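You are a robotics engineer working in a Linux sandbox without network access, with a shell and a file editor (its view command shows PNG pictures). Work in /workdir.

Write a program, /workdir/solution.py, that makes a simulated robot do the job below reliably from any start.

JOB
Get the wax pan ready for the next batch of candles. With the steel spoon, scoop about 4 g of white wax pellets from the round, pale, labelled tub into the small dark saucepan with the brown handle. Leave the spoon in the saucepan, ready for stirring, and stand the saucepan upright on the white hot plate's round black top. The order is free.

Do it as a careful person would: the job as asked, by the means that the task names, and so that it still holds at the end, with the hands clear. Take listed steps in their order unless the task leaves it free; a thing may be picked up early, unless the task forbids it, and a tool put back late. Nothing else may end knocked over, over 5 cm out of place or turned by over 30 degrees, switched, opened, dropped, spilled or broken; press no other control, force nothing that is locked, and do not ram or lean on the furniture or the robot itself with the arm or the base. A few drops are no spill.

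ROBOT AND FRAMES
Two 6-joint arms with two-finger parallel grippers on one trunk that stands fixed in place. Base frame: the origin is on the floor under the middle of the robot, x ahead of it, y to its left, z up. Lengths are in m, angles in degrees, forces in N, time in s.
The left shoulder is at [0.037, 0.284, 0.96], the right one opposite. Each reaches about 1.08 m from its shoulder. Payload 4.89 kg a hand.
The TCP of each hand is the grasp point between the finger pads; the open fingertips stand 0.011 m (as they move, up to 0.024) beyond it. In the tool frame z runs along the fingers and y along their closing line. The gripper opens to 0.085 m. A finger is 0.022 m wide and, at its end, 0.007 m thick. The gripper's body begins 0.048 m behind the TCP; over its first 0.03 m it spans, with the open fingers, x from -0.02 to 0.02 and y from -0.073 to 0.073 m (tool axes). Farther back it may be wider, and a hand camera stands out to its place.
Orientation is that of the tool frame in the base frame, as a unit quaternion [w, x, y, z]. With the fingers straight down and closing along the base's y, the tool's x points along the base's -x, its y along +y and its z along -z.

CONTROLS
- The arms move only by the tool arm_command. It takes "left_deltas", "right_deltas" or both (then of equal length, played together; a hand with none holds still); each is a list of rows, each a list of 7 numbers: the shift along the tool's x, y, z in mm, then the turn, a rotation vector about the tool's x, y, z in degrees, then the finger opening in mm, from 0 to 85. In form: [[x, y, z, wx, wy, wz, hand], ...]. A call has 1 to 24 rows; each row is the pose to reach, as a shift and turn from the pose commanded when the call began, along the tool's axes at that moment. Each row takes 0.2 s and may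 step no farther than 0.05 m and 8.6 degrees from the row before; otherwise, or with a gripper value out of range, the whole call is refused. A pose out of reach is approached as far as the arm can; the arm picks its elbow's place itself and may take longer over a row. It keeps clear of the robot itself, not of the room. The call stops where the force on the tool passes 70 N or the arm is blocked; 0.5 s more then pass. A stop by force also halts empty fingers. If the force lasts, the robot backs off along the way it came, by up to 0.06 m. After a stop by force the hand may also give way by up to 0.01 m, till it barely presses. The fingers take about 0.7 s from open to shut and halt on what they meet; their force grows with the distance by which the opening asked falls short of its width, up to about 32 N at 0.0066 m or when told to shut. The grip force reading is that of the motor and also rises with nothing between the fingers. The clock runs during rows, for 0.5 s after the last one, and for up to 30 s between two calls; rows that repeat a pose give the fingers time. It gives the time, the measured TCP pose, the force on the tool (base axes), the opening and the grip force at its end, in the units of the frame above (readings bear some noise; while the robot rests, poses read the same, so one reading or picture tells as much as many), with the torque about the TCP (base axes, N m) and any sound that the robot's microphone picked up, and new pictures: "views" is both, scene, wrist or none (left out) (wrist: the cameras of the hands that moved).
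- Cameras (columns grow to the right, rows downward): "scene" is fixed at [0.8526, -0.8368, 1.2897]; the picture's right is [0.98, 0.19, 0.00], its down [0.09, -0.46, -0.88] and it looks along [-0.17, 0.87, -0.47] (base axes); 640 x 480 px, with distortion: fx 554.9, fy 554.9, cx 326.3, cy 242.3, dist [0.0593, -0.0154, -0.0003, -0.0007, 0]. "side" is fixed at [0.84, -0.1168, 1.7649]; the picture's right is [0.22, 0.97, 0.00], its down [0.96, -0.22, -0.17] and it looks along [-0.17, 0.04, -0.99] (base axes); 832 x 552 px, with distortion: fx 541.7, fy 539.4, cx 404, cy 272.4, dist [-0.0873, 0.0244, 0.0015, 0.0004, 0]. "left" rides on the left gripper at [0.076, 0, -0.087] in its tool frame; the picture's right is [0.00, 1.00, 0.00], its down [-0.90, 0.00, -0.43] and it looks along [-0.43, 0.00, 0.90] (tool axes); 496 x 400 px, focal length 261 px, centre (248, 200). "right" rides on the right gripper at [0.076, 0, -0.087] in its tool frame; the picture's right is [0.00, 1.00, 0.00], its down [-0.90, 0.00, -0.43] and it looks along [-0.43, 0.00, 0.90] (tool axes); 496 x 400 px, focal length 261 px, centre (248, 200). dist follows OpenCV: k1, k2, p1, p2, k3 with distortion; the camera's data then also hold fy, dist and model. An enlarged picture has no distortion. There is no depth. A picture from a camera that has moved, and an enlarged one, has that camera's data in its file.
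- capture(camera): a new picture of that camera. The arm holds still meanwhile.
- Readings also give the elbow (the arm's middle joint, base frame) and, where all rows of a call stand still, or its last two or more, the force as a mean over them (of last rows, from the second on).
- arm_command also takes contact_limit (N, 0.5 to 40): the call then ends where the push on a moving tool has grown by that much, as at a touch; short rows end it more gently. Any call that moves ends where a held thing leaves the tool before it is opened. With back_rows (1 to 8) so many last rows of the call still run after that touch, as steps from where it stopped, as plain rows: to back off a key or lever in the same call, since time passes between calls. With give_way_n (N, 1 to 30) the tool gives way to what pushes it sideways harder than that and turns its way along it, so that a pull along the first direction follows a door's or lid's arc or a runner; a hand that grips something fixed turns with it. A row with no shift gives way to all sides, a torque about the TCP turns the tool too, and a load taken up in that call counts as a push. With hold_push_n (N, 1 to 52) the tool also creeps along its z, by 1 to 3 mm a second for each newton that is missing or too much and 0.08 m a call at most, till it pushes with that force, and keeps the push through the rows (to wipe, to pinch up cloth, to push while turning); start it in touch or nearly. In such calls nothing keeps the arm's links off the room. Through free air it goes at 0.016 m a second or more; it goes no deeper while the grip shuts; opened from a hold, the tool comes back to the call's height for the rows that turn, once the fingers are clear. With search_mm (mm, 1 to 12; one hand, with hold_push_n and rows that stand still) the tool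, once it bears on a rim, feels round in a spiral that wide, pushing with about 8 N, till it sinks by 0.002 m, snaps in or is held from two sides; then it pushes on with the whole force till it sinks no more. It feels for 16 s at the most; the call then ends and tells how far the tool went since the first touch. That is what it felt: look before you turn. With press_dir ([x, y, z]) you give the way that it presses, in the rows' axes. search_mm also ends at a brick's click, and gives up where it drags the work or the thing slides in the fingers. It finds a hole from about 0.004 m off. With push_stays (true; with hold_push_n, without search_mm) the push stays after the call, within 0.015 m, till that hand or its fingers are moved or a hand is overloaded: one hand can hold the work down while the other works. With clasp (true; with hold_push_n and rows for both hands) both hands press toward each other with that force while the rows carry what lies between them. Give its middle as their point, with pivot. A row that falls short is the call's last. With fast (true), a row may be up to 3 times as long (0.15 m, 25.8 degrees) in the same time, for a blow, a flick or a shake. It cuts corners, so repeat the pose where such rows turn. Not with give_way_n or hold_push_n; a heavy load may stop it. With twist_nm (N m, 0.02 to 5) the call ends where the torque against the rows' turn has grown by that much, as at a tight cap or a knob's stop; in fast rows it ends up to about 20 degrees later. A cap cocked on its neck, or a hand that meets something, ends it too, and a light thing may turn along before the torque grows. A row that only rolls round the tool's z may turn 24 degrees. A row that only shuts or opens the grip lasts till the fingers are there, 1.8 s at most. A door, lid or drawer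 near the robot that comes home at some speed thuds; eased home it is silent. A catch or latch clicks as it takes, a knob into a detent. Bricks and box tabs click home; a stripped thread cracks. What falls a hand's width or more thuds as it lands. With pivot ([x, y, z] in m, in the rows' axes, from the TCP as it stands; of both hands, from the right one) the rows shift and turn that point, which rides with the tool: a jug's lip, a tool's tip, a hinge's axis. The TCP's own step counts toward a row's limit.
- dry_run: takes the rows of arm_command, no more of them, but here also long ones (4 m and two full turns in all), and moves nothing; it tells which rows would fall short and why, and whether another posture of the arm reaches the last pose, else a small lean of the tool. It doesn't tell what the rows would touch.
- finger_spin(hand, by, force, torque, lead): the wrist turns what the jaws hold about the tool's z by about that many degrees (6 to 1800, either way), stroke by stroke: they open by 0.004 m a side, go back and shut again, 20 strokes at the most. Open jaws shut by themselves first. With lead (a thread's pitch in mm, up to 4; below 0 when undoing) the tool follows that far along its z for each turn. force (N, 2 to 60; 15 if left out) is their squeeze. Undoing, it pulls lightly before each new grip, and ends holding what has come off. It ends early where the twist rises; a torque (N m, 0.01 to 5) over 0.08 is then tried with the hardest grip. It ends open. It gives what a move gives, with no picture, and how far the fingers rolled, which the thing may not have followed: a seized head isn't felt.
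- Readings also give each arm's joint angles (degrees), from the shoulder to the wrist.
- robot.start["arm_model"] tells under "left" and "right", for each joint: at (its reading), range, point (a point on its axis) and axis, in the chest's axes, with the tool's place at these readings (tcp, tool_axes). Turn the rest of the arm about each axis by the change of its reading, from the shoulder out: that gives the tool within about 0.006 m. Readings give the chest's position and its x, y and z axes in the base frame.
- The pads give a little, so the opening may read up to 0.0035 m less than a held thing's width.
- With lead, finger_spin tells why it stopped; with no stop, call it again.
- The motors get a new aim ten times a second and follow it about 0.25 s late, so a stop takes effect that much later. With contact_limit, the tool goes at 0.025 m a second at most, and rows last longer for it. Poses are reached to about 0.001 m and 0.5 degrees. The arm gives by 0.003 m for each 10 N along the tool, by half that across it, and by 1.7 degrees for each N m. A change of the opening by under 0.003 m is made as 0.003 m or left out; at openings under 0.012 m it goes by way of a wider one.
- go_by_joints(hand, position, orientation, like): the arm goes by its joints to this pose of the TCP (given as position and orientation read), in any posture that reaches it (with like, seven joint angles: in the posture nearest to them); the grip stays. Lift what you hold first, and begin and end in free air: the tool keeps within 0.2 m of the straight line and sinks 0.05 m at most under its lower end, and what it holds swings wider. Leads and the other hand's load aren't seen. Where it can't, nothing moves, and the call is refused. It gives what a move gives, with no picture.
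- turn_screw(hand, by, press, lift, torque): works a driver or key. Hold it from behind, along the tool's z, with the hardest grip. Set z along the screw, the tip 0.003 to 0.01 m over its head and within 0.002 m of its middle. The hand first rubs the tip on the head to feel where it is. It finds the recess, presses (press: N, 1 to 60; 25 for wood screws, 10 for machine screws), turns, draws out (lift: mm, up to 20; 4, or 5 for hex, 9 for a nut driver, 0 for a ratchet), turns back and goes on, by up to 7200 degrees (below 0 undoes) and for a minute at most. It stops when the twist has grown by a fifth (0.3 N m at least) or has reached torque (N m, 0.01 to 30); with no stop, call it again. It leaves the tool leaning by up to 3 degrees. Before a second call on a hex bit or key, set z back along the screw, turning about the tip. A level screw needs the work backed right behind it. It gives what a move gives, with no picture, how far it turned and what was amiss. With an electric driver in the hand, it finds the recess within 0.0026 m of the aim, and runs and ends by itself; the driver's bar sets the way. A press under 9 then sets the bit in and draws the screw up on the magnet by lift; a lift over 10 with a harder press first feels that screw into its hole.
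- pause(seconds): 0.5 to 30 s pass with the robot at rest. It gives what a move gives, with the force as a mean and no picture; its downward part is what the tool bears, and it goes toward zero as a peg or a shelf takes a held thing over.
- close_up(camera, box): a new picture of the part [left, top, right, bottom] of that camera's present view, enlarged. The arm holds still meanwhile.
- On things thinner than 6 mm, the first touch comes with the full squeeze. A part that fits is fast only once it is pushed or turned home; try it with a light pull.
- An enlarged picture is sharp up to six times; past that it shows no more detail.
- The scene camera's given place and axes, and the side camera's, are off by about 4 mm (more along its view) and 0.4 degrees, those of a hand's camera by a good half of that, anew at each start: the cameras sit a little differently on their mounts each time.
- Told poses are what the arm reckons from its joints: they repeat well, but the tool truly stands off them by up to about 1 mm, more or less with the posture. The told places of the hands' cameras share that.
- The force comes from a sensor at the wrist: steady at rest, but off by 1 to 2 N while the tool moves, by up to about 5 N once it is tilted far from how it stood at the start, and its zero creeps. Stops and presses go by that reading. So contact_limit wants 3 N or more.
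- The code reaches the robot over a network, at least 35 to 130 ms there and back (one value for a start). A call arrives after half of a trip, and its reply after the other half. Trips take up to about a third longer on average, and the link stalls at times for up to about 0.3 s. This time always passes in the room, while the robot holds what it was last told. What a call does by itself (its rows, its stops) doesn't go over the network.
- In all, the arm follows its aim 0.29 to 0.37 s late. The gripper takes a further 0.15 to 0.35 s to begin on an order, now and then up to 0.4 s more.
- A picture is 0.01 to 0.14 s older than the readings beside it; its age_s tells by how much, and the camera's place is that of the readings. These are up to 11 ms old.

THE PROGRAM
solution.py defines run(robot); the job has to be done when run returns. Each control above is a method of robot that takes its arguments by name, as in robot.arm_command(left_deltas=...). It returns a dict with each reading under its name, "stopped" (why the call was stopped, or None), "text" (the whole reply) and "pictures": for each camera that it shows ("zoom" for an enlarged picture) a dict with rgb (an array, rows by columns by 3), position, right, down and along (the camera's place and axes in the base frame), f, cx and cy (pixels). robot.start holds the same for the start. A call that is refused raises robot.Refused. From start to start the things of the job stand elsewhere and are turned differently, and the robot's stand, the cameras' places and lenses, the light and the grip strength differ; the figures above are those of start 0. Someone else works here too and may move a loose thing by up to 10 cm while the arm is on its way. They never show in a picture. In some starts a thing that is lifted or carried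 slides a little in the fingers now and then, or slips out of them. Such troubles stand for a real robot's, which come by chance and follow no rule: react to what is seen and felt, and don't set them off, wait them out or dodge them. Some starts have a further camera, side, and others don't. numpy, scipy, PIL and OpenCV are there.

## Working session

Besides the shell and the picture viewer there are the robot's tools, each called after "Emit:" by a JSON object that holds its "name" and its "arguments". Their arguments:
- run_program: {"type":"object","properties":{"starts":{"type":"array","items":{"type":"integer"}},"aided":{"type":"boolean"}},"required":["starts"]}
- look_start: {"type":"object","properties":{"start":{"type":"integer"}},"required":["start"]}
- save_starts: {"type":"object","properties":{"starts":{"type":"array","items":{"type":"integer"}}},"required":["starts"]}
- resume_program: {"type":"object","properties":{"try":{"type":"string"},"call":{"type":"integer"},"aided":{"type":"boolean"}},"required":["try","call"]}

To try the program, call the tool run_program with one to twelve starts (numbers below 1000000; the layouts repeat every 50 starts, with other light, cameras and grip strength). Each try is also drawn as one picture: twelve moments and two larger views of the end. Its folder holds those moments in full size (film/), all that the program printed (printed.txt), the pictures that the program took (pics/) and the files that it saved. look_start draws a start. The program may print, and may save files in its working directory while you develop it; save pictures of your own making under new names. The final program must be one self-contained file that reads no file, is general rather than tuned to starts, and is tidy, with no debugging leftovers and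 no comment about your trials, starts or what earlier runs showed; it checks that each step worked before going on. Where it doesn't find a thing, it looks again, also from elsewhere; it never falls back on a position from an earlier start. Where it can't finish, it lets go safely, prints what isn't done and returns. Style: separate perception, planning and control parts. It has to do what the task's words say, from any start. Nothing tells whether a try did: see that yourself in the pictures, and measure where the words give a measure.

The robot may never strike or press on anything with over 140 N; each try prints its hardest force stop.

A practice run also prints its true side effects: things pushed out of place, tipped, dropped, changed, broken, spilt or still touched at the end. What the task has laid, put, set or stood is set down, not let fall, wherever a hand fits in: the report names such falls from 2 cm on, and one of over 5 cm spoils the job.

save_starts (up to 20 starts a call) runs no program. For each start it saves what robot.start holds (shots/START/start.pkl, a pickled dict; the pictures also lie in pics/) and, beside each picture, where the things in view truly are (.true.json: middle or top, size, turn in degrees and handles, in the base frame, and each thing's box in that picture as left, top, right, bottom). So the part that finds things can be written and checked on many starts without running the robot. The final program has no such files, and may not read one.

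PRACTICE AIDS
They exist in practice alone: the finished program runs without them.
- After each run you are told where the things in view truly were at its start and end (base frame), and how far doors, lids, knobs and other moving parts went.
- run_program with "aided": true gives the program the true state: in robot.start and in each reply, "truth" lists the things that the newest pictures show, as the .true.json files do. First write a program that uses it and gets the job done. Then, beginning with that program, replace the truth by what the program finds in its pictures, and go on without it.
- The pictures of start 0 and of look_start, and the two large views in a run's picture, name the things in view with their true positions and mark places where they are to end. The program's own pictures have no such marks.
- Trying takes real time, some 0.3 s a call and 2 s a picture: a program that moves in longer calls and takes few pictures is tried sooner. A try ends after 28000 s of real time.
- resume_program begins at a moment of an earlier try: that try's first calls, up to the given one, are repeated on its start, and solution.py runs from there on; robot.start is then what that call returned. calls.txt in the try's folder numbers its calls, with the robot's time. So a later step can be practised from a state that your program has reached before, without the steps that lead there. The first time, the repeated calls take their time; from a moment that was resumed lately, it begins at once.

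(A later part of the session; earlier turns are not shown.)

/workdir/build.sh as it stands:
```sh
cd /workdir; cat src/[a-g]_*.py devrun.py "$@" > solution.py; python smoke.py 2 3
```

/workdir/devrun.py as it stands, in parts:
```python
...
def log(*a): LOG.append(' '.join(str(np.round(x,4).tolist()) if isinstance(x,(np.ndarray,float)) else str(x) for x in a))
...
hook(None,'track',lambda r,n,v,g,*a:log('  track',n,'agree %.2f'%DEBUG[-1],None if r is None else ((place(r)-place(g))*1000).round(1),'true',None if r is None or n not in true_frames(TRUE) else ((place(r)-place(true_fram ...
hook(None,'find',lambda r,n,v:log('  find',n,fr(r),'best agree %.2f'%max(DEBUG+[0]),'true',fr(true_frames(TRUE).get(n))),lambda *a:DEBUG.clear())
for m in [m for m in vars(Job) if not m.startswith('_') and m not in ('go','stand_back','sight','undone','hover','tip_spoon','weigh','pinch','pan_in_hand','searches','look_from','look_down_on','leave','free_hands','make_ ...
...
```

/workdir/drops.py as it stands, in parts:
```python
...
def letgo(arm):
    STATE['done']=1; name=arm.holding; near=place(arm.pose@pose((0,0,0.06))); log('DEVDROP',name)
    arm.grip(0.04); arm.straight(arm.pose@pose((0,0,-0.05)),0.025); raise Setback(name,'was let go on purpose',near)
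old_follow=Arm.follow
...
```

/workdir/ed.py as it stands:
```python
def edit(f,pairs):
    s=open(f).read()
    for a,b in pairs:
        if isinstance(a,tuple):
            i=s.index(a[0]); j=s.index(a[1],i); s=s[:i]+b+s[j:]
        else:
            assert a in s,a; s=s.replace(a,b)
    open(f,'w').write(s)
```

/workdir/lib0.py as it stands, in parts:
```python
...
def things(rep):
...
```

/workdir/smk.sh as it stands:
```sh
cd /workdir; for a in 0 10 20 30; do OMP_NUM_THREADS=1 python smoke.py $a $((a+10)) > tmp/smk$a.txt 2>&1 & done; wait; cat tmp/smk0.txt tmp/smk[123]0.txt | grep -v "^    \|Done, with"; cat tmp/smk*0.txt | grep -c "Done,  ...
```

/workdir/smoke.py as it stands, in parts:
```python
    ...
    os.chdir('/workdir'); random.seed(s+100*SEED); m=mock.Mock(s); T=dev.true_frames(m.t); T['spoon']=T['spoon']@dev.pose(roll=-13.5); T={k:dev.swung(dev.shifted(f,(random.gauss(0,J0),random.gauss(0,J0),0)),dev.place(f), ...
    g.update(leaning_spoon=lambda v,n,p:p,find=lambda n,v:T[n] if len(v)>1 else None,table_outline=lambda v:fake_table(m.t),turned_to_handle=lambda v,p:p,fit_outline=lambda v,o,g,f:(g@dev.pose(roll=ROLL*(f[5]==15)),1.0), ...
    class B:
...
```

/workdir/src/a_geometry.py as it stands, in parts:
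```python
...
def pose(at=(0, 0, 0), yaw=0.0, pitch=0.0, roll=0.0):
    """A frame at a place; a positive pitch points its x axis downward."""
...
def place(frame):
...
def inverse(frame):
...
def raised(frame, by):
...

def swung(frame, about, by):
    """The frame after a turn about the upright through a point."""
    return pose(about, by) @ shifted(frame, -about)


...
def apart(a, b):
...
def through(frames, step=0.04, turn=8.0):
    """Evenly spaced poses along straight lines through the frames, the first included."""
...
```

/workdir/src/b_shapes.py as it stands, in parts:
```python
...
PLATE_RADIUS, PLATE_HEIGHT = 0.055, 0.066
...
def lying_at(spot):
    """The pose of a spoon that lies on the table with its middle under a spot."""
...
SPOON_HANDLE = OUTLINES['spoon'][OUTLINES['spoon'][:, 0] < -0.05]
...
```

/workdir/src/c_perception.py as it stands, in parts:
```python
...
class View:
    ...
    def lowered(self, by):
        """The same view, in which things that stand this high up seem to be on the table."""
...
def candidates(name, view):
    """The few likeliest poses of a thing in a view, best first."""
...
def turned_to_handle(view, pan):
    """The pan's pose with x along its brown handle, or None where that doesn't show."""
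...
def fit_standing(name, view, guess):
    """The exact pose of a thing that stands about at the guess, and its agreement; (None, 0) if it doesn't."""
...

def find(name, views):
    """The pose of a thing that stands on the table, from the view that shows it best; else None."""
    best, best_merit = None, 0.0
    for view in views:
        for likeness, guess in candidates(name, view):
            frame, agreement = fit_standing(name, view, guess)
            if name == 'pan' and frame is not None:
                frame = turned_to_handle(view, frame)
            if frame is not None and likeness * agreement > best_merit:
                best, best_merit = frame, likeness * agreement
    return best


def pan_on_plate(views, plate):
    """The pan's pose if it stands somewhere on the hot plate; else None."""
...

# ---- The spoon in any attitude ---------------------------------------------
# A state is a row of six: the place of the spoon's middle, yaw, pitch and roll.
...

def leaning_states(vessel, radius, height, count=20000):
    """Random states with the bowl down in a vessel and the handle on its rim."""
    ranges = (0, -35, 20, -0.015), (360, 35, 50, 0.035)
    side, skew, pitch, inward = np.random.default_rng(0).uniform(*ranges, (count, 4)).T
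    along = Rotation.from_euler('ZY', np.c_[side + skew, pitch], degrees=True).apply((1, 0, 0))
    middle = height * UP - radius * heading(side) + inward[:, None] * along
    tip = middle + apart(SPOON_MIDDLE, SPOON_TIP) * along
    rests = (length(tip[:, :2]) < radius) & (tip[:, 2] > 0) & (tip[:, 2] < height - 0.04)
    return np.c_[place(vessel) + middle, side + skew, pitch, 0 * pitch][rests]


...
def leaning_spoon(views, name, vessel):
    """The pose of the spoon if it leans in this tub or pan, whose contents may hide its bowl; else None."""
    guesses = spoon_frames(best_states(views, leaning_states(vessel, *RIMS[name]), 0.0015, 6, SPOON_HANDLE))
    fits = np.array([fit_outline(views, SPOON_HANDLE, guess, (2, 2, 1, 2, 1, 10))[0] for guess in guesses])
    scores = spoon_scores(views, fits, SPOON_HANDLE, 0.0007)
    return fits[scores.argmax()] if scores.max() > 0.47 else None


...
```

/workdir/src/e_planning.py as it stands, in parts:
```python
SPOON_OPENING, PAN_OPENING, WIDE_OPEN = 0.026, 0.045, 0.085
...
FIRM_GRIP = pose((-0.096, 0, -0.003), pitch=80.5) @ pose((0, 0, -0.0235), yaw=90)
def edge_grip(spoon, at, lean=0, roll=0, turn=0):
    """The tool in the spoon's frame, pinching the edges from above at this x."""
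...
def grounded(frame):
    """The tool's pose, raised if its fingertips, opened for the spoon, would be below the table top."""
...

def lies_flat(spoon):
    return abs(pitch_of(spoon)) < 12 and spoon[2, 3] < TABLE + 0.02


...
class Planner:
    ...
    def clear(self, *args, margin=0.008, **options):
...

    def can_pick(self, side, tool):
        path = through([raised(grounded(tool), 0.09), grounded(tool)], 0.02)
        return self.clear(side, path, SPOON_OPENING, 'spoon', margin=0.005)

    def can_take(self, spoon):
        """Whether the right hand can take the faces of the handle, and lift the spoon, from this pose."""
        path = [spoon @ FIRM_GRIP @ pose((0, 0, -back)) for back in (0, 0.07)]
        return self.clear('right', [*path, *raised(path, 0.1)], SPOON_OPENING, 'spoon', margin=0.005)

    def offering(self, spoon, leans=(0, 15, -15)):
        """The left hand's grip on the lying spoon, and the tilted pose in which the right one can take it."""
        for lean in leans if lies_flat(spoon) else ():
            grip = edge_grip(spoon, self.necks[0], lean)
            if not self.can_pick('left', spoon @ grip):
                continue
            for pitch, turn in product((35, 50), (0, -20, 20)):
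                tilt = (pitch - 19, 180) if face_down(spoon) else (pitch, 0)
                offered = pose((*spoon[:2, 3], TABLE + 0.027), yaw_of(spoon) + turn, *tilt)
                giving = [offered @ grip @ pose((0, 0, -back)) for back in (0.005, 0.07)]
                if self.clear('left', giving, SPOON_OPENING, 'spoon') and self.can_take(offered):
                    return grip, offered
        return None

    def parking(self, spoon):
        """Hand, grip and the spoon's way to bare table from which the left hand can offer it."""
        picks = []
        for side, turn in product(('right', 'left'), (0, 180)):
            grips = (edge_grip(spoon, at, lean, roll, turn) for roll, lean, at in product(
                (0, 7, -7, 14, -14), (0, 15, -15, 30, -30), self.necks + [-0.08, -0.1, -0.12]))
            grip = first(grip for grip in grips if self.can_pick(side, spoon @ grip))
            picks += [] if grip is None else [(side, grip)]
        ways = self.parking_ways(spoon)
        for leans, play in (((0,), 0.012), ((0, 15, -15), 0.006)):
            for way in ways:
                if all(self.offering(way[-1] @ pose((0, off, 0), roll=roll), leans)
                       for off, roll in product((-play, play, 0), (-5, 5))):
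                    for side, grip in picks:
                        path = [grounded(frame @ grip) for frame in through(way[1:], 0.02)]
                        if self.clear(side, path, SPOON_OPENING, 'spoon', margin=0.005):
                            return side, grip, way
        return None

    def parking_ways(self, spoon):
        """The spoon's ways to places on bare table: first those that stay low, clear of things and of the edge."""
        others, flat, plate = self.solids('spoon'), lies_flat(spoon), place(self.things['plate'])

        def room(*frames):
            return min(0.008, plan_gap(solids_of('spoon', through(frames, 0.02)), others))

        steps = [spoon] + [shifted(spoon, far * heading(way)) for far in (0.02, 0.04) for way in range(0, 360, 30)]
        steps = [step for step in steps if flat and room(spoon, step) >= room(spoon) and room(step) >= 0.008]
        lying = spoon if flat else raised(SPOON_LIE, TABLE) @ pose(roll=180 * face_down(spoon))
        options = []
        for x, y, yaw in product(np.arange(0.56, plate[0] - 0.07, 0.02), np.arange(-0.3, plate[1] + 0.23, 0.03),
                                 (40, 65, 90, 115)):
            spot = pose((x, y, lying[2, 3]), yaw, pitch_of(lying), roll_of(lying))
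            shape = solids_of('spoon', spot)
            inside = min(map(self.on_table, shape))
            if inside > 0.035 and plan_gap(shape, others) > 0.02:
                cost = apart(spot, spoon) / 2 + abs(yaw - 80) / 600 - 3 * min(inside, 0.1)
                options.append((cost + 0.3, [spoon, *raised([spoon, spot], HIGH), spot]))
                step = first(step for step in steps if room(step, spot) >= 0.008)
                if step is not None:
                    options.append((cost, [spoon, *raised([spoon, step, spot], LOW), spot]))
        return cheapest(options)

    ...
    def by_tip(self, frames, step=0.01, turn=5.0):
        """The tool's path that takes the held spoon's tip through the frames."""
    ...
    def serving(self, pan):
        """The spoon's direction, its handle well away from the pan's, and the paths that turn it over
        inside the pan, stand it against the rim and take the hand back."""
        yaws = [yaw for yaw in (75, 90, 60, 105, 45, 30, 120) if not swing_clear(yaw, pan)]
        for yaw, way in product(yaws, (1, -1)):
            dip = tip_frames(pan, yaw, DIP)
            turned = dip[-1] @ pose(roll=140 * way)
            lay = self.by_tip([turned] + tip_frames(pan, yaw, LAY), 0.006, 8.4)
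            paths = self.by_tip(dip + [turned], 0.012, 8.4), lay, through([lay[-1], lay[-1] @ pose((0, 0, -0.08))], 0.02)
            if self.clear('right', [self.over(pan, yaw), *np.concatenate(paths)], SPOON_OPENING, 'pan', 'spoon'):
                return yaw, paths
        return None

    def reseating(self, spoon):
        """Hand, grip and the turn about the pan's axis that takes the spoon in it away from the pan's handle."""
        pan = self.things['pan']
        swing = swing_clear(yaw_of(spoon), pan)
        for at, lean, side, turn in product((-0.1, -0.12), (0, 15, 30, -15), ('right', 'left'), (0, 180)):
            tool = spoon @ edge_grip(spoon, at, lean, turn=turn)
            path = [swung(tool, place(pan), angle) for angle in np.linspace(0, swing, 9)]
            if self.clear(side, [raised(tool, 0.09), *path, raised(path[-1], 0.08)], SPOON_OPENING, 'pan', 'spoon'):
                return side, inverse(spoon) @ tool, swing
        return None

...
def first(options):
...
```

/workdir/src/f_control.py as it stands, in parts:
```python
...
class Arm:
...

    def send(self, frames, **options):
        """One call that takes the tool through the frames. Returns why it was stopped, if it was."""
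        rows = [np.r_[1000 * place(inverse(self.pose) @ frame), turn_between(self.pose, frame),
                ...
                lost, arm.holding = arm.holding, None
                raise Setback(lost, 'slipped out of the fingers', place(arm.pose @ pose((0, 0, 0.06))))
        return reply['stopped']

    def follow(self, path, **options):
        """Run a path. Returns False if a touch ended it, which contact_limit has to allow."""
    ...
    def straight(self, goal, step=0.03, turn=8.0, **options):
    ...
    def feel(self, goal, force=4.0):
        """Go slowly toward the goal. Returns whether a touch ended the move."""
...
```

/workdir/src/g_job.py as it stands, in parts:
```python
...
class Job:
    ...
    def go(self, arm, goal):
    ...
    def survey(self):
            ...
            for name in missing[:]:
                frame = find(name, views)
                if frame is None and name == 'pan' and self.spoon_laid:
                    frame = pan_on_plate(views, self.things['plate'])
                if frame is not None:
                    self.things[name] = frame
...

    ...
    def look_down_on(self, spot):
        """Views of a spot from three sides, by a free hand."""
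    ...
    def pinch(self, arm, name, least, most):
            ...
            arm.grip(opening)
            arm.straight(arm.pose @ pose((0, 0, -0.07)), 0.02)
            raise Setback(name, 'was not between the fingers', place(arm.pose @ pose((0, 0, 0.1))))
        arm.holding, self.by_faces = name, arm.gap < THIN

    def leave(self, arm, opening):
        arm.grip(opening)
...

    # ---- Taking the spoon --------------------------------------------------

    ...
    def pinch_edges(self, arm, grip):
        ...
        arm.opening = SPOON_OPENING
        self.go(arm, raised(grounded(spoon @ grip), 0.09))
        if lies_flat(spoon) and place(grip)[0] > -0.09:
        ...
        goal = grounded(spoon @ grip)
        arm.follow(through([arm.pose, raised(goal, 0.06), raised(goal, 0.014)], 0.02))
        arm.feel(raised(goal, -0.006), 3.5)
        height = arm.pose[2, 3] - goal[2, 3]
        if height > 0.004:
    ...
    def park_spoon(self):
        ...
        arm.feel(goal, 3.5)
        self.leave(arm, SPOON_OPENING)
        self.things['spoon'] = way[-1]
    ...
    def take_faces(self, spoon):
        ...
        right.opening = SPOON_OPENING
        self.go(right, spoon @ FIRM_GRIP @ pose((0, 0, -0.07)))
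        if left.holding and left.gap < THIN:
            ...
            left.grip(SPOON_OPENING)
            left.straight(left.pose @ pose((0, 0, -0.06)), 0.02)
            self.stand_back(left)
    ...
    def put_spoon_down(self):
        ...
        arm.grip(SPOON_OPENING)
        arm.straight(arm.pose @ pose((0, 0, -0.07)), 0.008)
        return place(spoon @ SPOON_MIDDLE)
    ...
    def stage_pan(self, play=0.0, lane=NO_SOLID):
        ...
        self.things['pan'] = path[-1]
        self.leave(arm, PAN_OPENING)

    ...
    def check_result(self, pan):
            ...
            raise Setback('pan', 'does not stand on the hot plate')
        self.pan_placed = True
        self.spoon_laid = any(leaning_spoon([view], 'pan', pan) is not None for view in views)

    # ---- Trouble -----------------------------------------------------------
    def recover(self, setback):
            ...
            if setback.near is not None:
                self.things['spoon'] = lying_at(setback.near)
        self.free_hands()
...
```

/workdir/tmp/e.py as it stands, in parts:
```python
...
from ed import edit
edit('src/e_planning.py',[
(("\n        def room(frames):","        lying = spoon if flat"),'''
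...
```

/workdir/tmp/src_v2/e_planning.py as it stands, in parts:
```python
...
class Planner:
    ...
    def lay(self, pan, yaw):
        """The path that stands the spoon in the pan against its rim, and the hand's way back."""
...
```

View /workdir/tmp/v.png

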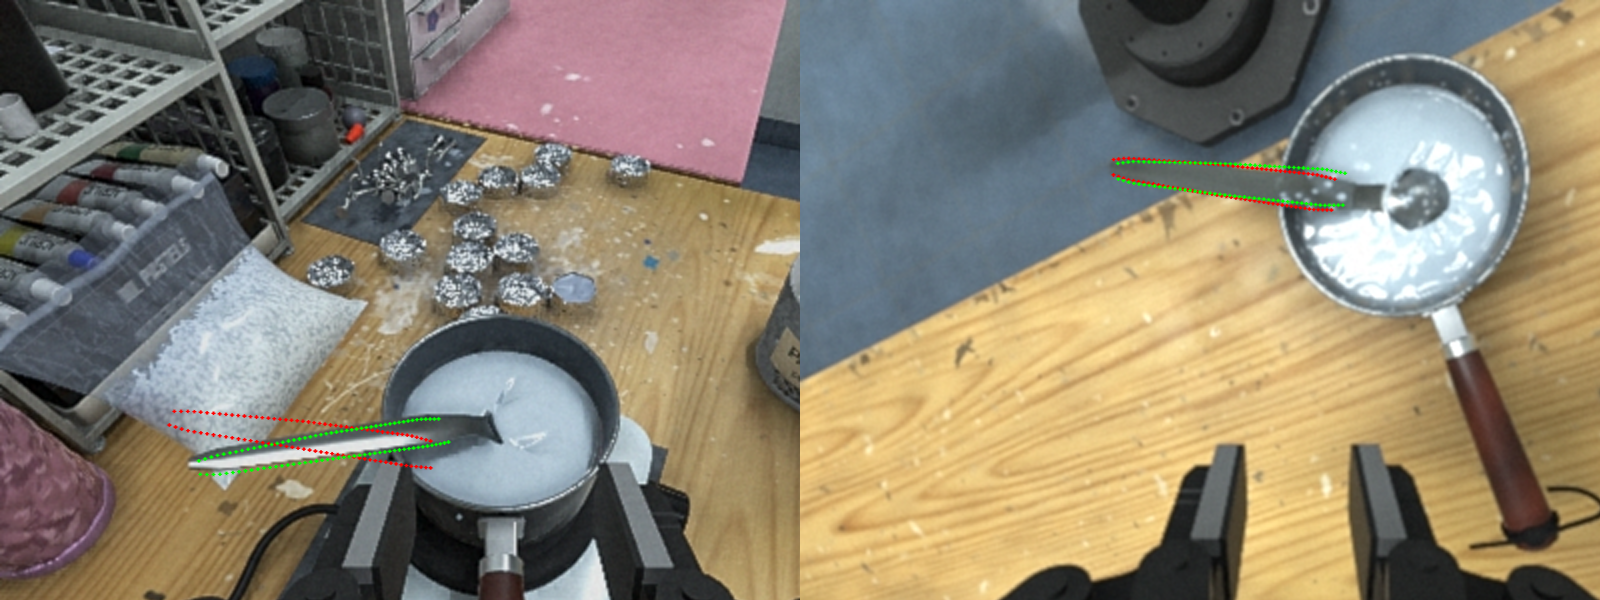

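```bash
cd /workdir && cp -r src tmp/src_v4 && cat > t.py <<'E'
from ed import edit
edit('src/a_geometry.py',[('''def swung(frame''','''def backed(tool, by):
    """A tool's pose after drawing back along its fingers."""
    return tool @ pose((0, 0, -by))


def swung(frame''')])
edit('src/c_perception.py',[
(('def find(name, views):','# ---- The spoon in any attitude'),'''def find(name, views, plate=None):
    """The pose of a thing on the table, or on the hot plate if that is given, from its best view; else None."""
    best, best_merit = None, 0.0
    for height in (0,) if plate is None else (0, PLATE_HEIGHT):
        for view in (view.lowered(height) for view in views):
            for likeness, guess in candidates(name, view):
                if plate is not None and (apart(guess, plate) < 0.09) != (height > 0):
                    continue
                frame, agreement = fit_standing(name, view, guess)
                if name == 'pan' and frame is not None:
                    frame = turned_to_handle(view, frame)
                if frame is not None and likeness * agreement > best_merit:
                    best, best_merit = raised(frame, height), likeness * agreement
    return best


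'''),
('count=20000','count=60000'),('0.0015, 6, SPOON_HANDLE','0.0015, 10, SPOON_HANDLE')])
edit('src/e_planning.py',[
('def lies_flat','''def descent(tool):
    """The way down to a pinch from above; its last stretch runs along the fingers."""
    return [raised(backed(tool, 0.03), 0.06), backed(tool, 0.03), tool]


def lies_flat'''),
(('    def can_pick','    def can_take'),'''    def can_pick(self, side, tool):
        return self.clear(side, through(descent(grounded(tool)), 0.02), SPOON_OPENING, 'spoon', margin=0.005)

'''),
('[spoon @ FIRM_GRIP @ pose((0, 0, -back)) for back in (0, 0.07)]','[backed(spoon @ FIRM_GRIP, by) for by in (0, 0.07)]'),
('[offered @ grip @ pose((0, 0, -back)) for back in (0.005, 0.07)]','[backed(offered @ grip, by) for by in (0.005, 0.07)]'),
(('    def parking(self','    def parking_ways'),'''    def picks(self, spoon, rolls):
        """For each hand, either way round, the plainest grip with which it can pick the spoon up."""
        for side, turn in product(('right', 'left'), (0, 180)):
            grips = (edge_grip(spoon, at, lean, roll, turn) for roll, lean, at in product(
                rolls, (0, 15, -15, 30, -30), self.necks + [-0.08, -0.1, -0.12]))
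            grip = first(grip for grip in grips if self.can_pick(side, spoon @ grip))
            if grip is not None:
                yield side, grip

    def parking(self, spoon):
        """Hand, grip and the spoon's way to bare table from which the left hand can offer it."""
        ways = self.parking_ways(spoon)
        for rolls, leans, play in (((0,), (0,), 0.012), ((0, 7, -7, 14, -14), (0, 15, -15), 0.006)):
            picks = list(self.picks(spoon, rolls))
            for way in ways if picks else ():
                if all(self.offering(way[-1] @ pose((0, off, 0), roll=roll), leans)
                       for off, roll in product((-play, play, 0), (-5, 5))):
                    for side, grip in picks:
                        path = [grounded(frame @ grip) for frame in through(way[1:], 0.02)]
                        if self.clear(side, path, SPOON_OPENING, 'spoon', margin=0.005):
                            return side, grip, way
        return None

'''),
('''            paths = self.by_tip(dip + [turned], 0.012, 8.4), lay, through([lay[-1], lay[-1] @ pose((0, 0, -0.08))], 0.02)
''','''            paths = self.by_tip(dip + [turned], 0.012, 8.4), lay, through([lay[-1], backed(lay[-1], 0.08)], 0.02)
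'''),
('''            if self.clear(side, [raised(tool, 0.09), *path, raised(path[-1], 0.08)], SPOON_OPENING, 'pan', 'spoon'):''',
'''            if self.clear(side, descent(tool) + path + descent(path[-1])[::-1], SPOON_OPENING, 'pan', 'spoon'):'''),
])
edit('src/f_control.py',[("place(arm.pose @ pose((0, 0, 0.06)))","arm.ahead(0.06)"),
('''    def send(self''','''    def ahead(self, by):
        return place(backed(self.pose, -by))

    def send(self''')])
edit('src/g_job.py',[
('''                frame = find(name, views)
                if frame is None and name == 'pan' and self.spoon_laid:
                    frame = pan_on_plate(views, self.things['plate'])
''','''                frame = find(name, views, self.things.get('plate') if name == 'pan' and self.poured else None)
'''),
("arm.straight(arm.pose @ pose((0, 0, -0.07)), 0.02)","arm.straight(backed(arm.pose, 0.07), 0.02)"),
("place(arm.pose @ pose((0, 0, 0.1)))","arm.ahead(0.1)"),
(('    def leave(self','    # ---- Taking the spoon'),'''    def leave(self, arm):
        """Let go of what has been set down, and lift the hand."""
        if arm.holding == 'pan':
            arm.grip(PAN_OPENING)
            arm.straight(raised(arm.pose, 0.08), 0.02)
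        else:
            arm.grip(SPOON_OPENING)
            arm.follow(through(descent(arm.pose)[::-1], 0.02))

'''),
("self.leave(arm, SPOON_OPENING)","self.leave(arm)"),("self.leave(arm, PAN_OPENING)","self.leave(arm)"),
("self.go(arm, raised(grounded(spoon @ grip), 0.09))","self.go(arm, descent(grounded(spoon @ grip))[0])"),
('''        arm.follow(through([arm.pose, raised(goal, 0.06), raised(goal, 0.014)], 0.02))
        arm.feel(raised(goal, -0.006), 3.5)
''','''        arm.follow(through([arm.pose, backed(goal, 0.035), backed(goal, 0.014)], 0.02))
        arm.feel(backed(goal, -0.006), 3.5)
'''),
("self.go(right, spoon @ FIRM_GRIP @ pose((0, 0, -0.07)))","self.go(right, backed(spoon @ FIRM_GRIP, 0.07))"),
("left.straight(left.pose @ pose((0, 0, -0.06)), 0.02)","left.straight(backed(left.pose, 0.06), 0.02)"),
("arm.straight(arm.pose @ pose((0, 0, -0.07)), 0.008)","arm.straight(backed(arm.pose, 0.07), 0.008)"),
('''        self.pan_placed = True
        self.spoon_laid = any(leaning_spoon([view], 'pan', pan) is not None for view in views)
''','''        self.things['spoon'] = pan @ inverse(self.things['pan']) @ self.things['spoon']
        self.things['pan'], self.pan_placed = pan, True
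        self.spoon_laid = (any(leaning_spoon([view], 'pan', pan) is not None for view in views)
                           or leaning_spoon(self.look_down_on(place(pan)), 'pan', pan) is not None)
'''),
('''                self.things['spoon'] = lying_at(setback.near)''','''                self.things['spoon'] = lying_at(setback.near) if lost is None else lost'''),
])
edit('smoke.py',[("find=lambda n,v:T[n]","find=lambda n,v,p=None:T[n]")])
edit('devrun.py',[("lambda r,n,v:log('  find'","lambda r,n,v,*a:log('  find'")])
E
python t.py; grep -n "pose((0, 0, -" src/*.py; sh build.sh; JIT=0.004 SEED=1 sh smk.sh; python t_pick.py "[8,10,15,24,29,30]"
```

```text
src/a_geometry.py:87:    return tool @ pose((0, 0, -by))
src/e_planning.py:45:FIRM_GRIP = pose((-0.096, 0, -0.003), pitch=80.5) @ pose((0, 0, -0.0235), yaw=90)
src/e_planning.py:51:    return spot @ pose(pitch=-lean, roll=180) @ pose((0, 0, -0.011), turn)
src/e_planning.py:84:CARRYING_GRIP = pose(handle_point(0.084), pitch=58) @ DOWN @ pose((0, 0, -0.002))
2 Done, with about 4.0 g of pellets.
     157 72 sc se
40
8 914.8 41.8 771.5 95.0 0.0 -13.5 r0:0/0/-44 r180:0/0/-44 l0:0/0/-44 l180:0/0/-44 -> ('right', '-44.0 0.0 14.3 0.0 0.0 180.0', 4, '680.0 270.0 771.5 90.0 0.0 -13.5')
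10 888.0 -97.0 771.5 90.0 0.0 -13.5 r0:0/0/-44 r180:0/0/-44 l0:-7/-15/-44 l180:-7/-15/-44 -> ('right', '-44.0 0.0 14.3 0.0 0.0 180.0', 4, '660.0 -90.0 771.5 90.0 0.0 -13.5')
15 857.2 -171.1 771.5 86.0 0.0 -13.5 r0:0/0/-44 r180:0/0/-44 l0:-14/-15/-56 l180:-14/-15/-44 -> ('right', '-44.0 0.0 14.3 0.0 0.0 180.0', 4, '780.0 -60.0 771.5 65.0 0.0 -13.5')
24 900.7 64.7 771.5 96.0 0.0 -13.5 r0:0/0/-80 r180:0/0/-80 l0:0/0/-80 l180:0/0/-80 -> ('right', '-80.0 0.0 10.6 0.0 0.0 180.0', 4, '720.0 90.0 771.5 115.0 0.0 -13.5')
29 920.8 31.8 771.5 95.0 0.0 -13.5 r0:0/0/-44 r180:0/0/-44 l0:0/-15/-44 l180:0/-15/-44 -> ('left', '-41.2 0.0 13.9 0.0 15.0 180.0', 4, '840.0 300.0 771.5 90.0 0.0 -13.5')
30 894.8 -6.2 771.5 95.0 0.0 -13.5 r0:0/0/-44 r180:0/0/-44 l0:0/-15/-44 l180:0/-15/-44 -> ('left', '-41.2 0.0 13.9 0.0 15.0 180.0', 5, '760.0 90.0 771.5 115.0 0.0 -13.5')
```

```bash
cd /workdir && (OMP_NUM_THREADS=1 python t_plan.py "range(20)" > tmp/a.txt & OMP_NUM_THREADS=1 python t_plan.py "range(20,40)" > tmp/b.txt; wait; cat tmp/a.txt tmp/b.txt)
```

```text
0 stay r x-44 park 0.80,-0.09/90/lo 0-105/8 [90, 90] 75 95 0.84,-0.16 0.6
1 stay r x-44 park 0.76,-0.03/90/lo 0-105/8 [90, 90] 75 110 0.64,-0.16 0.6
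2 stay r x-44 park 0.76,-0.09/90/lo 0-105/8 [90, 90] 120 215 0.84,-0.24 0.5
3 stay r x-44 park 0.80,-0.09/90/lo 30-135/8 [90, 90] 90 90 0.74,-0.22 0.5
4 stay r x-44 park 0.78,-0.03/90/lo 45-135/7 [90, 90] 60 80 0.72,-0.14 0.6
5 stay r x-44 park 0.82,-0.06/90/lo 0-120/9 [90, 90] 105 185 0.70,-0.10 0.5
6 0.70,0.26 direct 0-135/10 [90, 90] 105 110 0.76,-0.06 0.1
7 stay r x-44 park 0.84,-0.03/90/lo 0-120/9 [90, 90] 105 95 0.70,-0.10 0.6
8 0.74,0.08 r x-44 park 0.84,0.03/90/lo 0-120/9 [90, 90] 30 110 0.84,-0.06 2.2
9 stay r x-44 park 0.80,-0.12/65/lo 0-135/10 [90, 90] 105 95 0.64,-0.16 0.6
10 0.70,0.04 r x-44 park 0.80,-0.00/90/lo 0-105/8 [90, 90] 60 110 0.66,-0.08 1.1
11 stay r x-44 park 0.80,-0.09/90/lo 0-120/9 [90, 90] 30 90 0.78,-0.20 0.5
12 0.76,0.18 r x-44 park 0.80,-0.09/90/lo 0-120/9 [90, 90] 105 110 0.82,-0.26 0.7
13 stay r x-44 park 0.76,-0.12/90/lo 45-135/7 [90, 90] 105 85 0.72,-0.24 0.6
14 stay r x-44 park 0.80,-0.09/90/lo 0-120/9 [90, 90] 30 100 0.70,-0.10 0.7
15 stay r x-44 park 0.78,-0.06/65/HI 0-105/8 [90, 90] 75 90 0.84,-0.28 1.6
16 0.70,0.02 r x-44 park 0.82,-0.09/65/lo 0-120/9 [90, 90] 60 110 0.80,-0.24 0.7
17 stay direct 0-105/8 [90, 90] 75 90 0.66,0.02 0.1
18 0.72,0.18 r x-44 park 0.78,-0.15/65/lo 45-135/7 [90, 90] 105 110 0.68,-0.30 0.7
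19 0.72,0.18 r x-44 park 0.80,-0.12/65/lo 0-105/8 [90, 90] 75 110 0.84,-0.26 0.8
20 stay r x-44 park 0.84,0.06/90/lo 0-105/8 [90, 90] 60 145 0.72,0.00 0.5
21 stay r x-44 park 0.80,-0.03/90/lo 0-105/8 [90, 90] 60 90 0.82,-0.20 0.7
22 stay r x-44 park 0.82,-0.03/90/lo 0-120/9 [90, 90] 75 100 0.82,-0.14 0.7
23 0.64,0.24 r x-44 park 0.78,-0.06/90/lo 0-135/10 [90, 90] 45 110 0.68,-0.02 0.6
24 0.74,0.16 r x-44 park 0.84,0.03/90/lo 0-120/9 [90, 90] 105 110 0.84,0.00 0.9
25 stay direct 0-120/9 [90, 90] 60 140 0.82,-0.04 0.1
26 0.70,0.12 r x-44 park 0.84,-0.03/90/lo 0-120/9 [90, 90] 75 110 0.84,-0.20 0.6
27 stay r x-44 park 0.84,-0.00/90/lo 0-120/9 [90, 90] 75 95 0.82,-0.12 0.6
28 stay r x-44 park 0.68,-0.06/90/HI 0-105/8 [90, 90] 75 95 0.66,-0.16 0.9
29 0.70,0.28 l x-41 park 0.80,0.12/115/lo 0-105/8 [90, 90] 75 110 0.72,-0.10 1.1
30 0.68,0.14 l x-41 park 0.76,0.09/115/lo 0-105/8 [90, 90] 75 110 0.68,-0.14 0.7
31 0.70,0.22 r x-56 park 0.72,-0.18/90/lo 0-105/8 [90, 90] 75 110 0.76,-0.12 0.8
32 0.72,0.26 r x-44 park 0.82,-0.06/90/lo 0-120/9 [90, 90] 105 110 0.78,-0.10 0.6
33 0.70,0.06 r x-44 park 0.82,-0.09/65/lo 0-90/7 [90, 90] 75 110 0.68,-0.22 0.7
34 stay r x-41 park 0.76,0.12/65/HI 0-105/8 [90, 90] 60 95 0.68,-0.10 1.3
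35 0.72,0.02 r x-44 park 0.86,-0.00/90/lo 0-105/8 [90, 90] 60 110 0.84,-0.12 1.2
36 0.70,0.10 r x-44 park 0.78,-0.15/65/lo 45-135/7 [90, 90] 90 110 0.74,-0.26 0.6
37 0.64,0.02 r x-44 park 0.78,-0.09/90/lo 0-120/9 [90, 90] 75 110 0.76,-0.18 0.5
38 0.66,0.20 r x-44 park 0.80,-0.00/90/lo 0-120/9 [90, 90] 75 110 0.82,-0.10 0.5
39 0.74,0.26 r x-44 park 0.84,-0.06/65/lo 0-120/9 [90, 90] 90 110 0.76,-0.18 0.7
```

```bash
cd /workdir && cat > t.py <<'E'
from ed import edit
edit('drops.py',[("    arm.grip(0.04); arm.straight(arm.pose@pose((0,0,-0.05)),0.025); raise","    arm.grip(0.07 if name=='spoon' else 0.04); arm.send([arm.pose]*3); raise")])
E
python t.py; sh build.sh drops.py
```

```text
2 The pan was let go on purpose; looking again.
Done, with about 4.0 g of pellets.
     190 87 sc se
```

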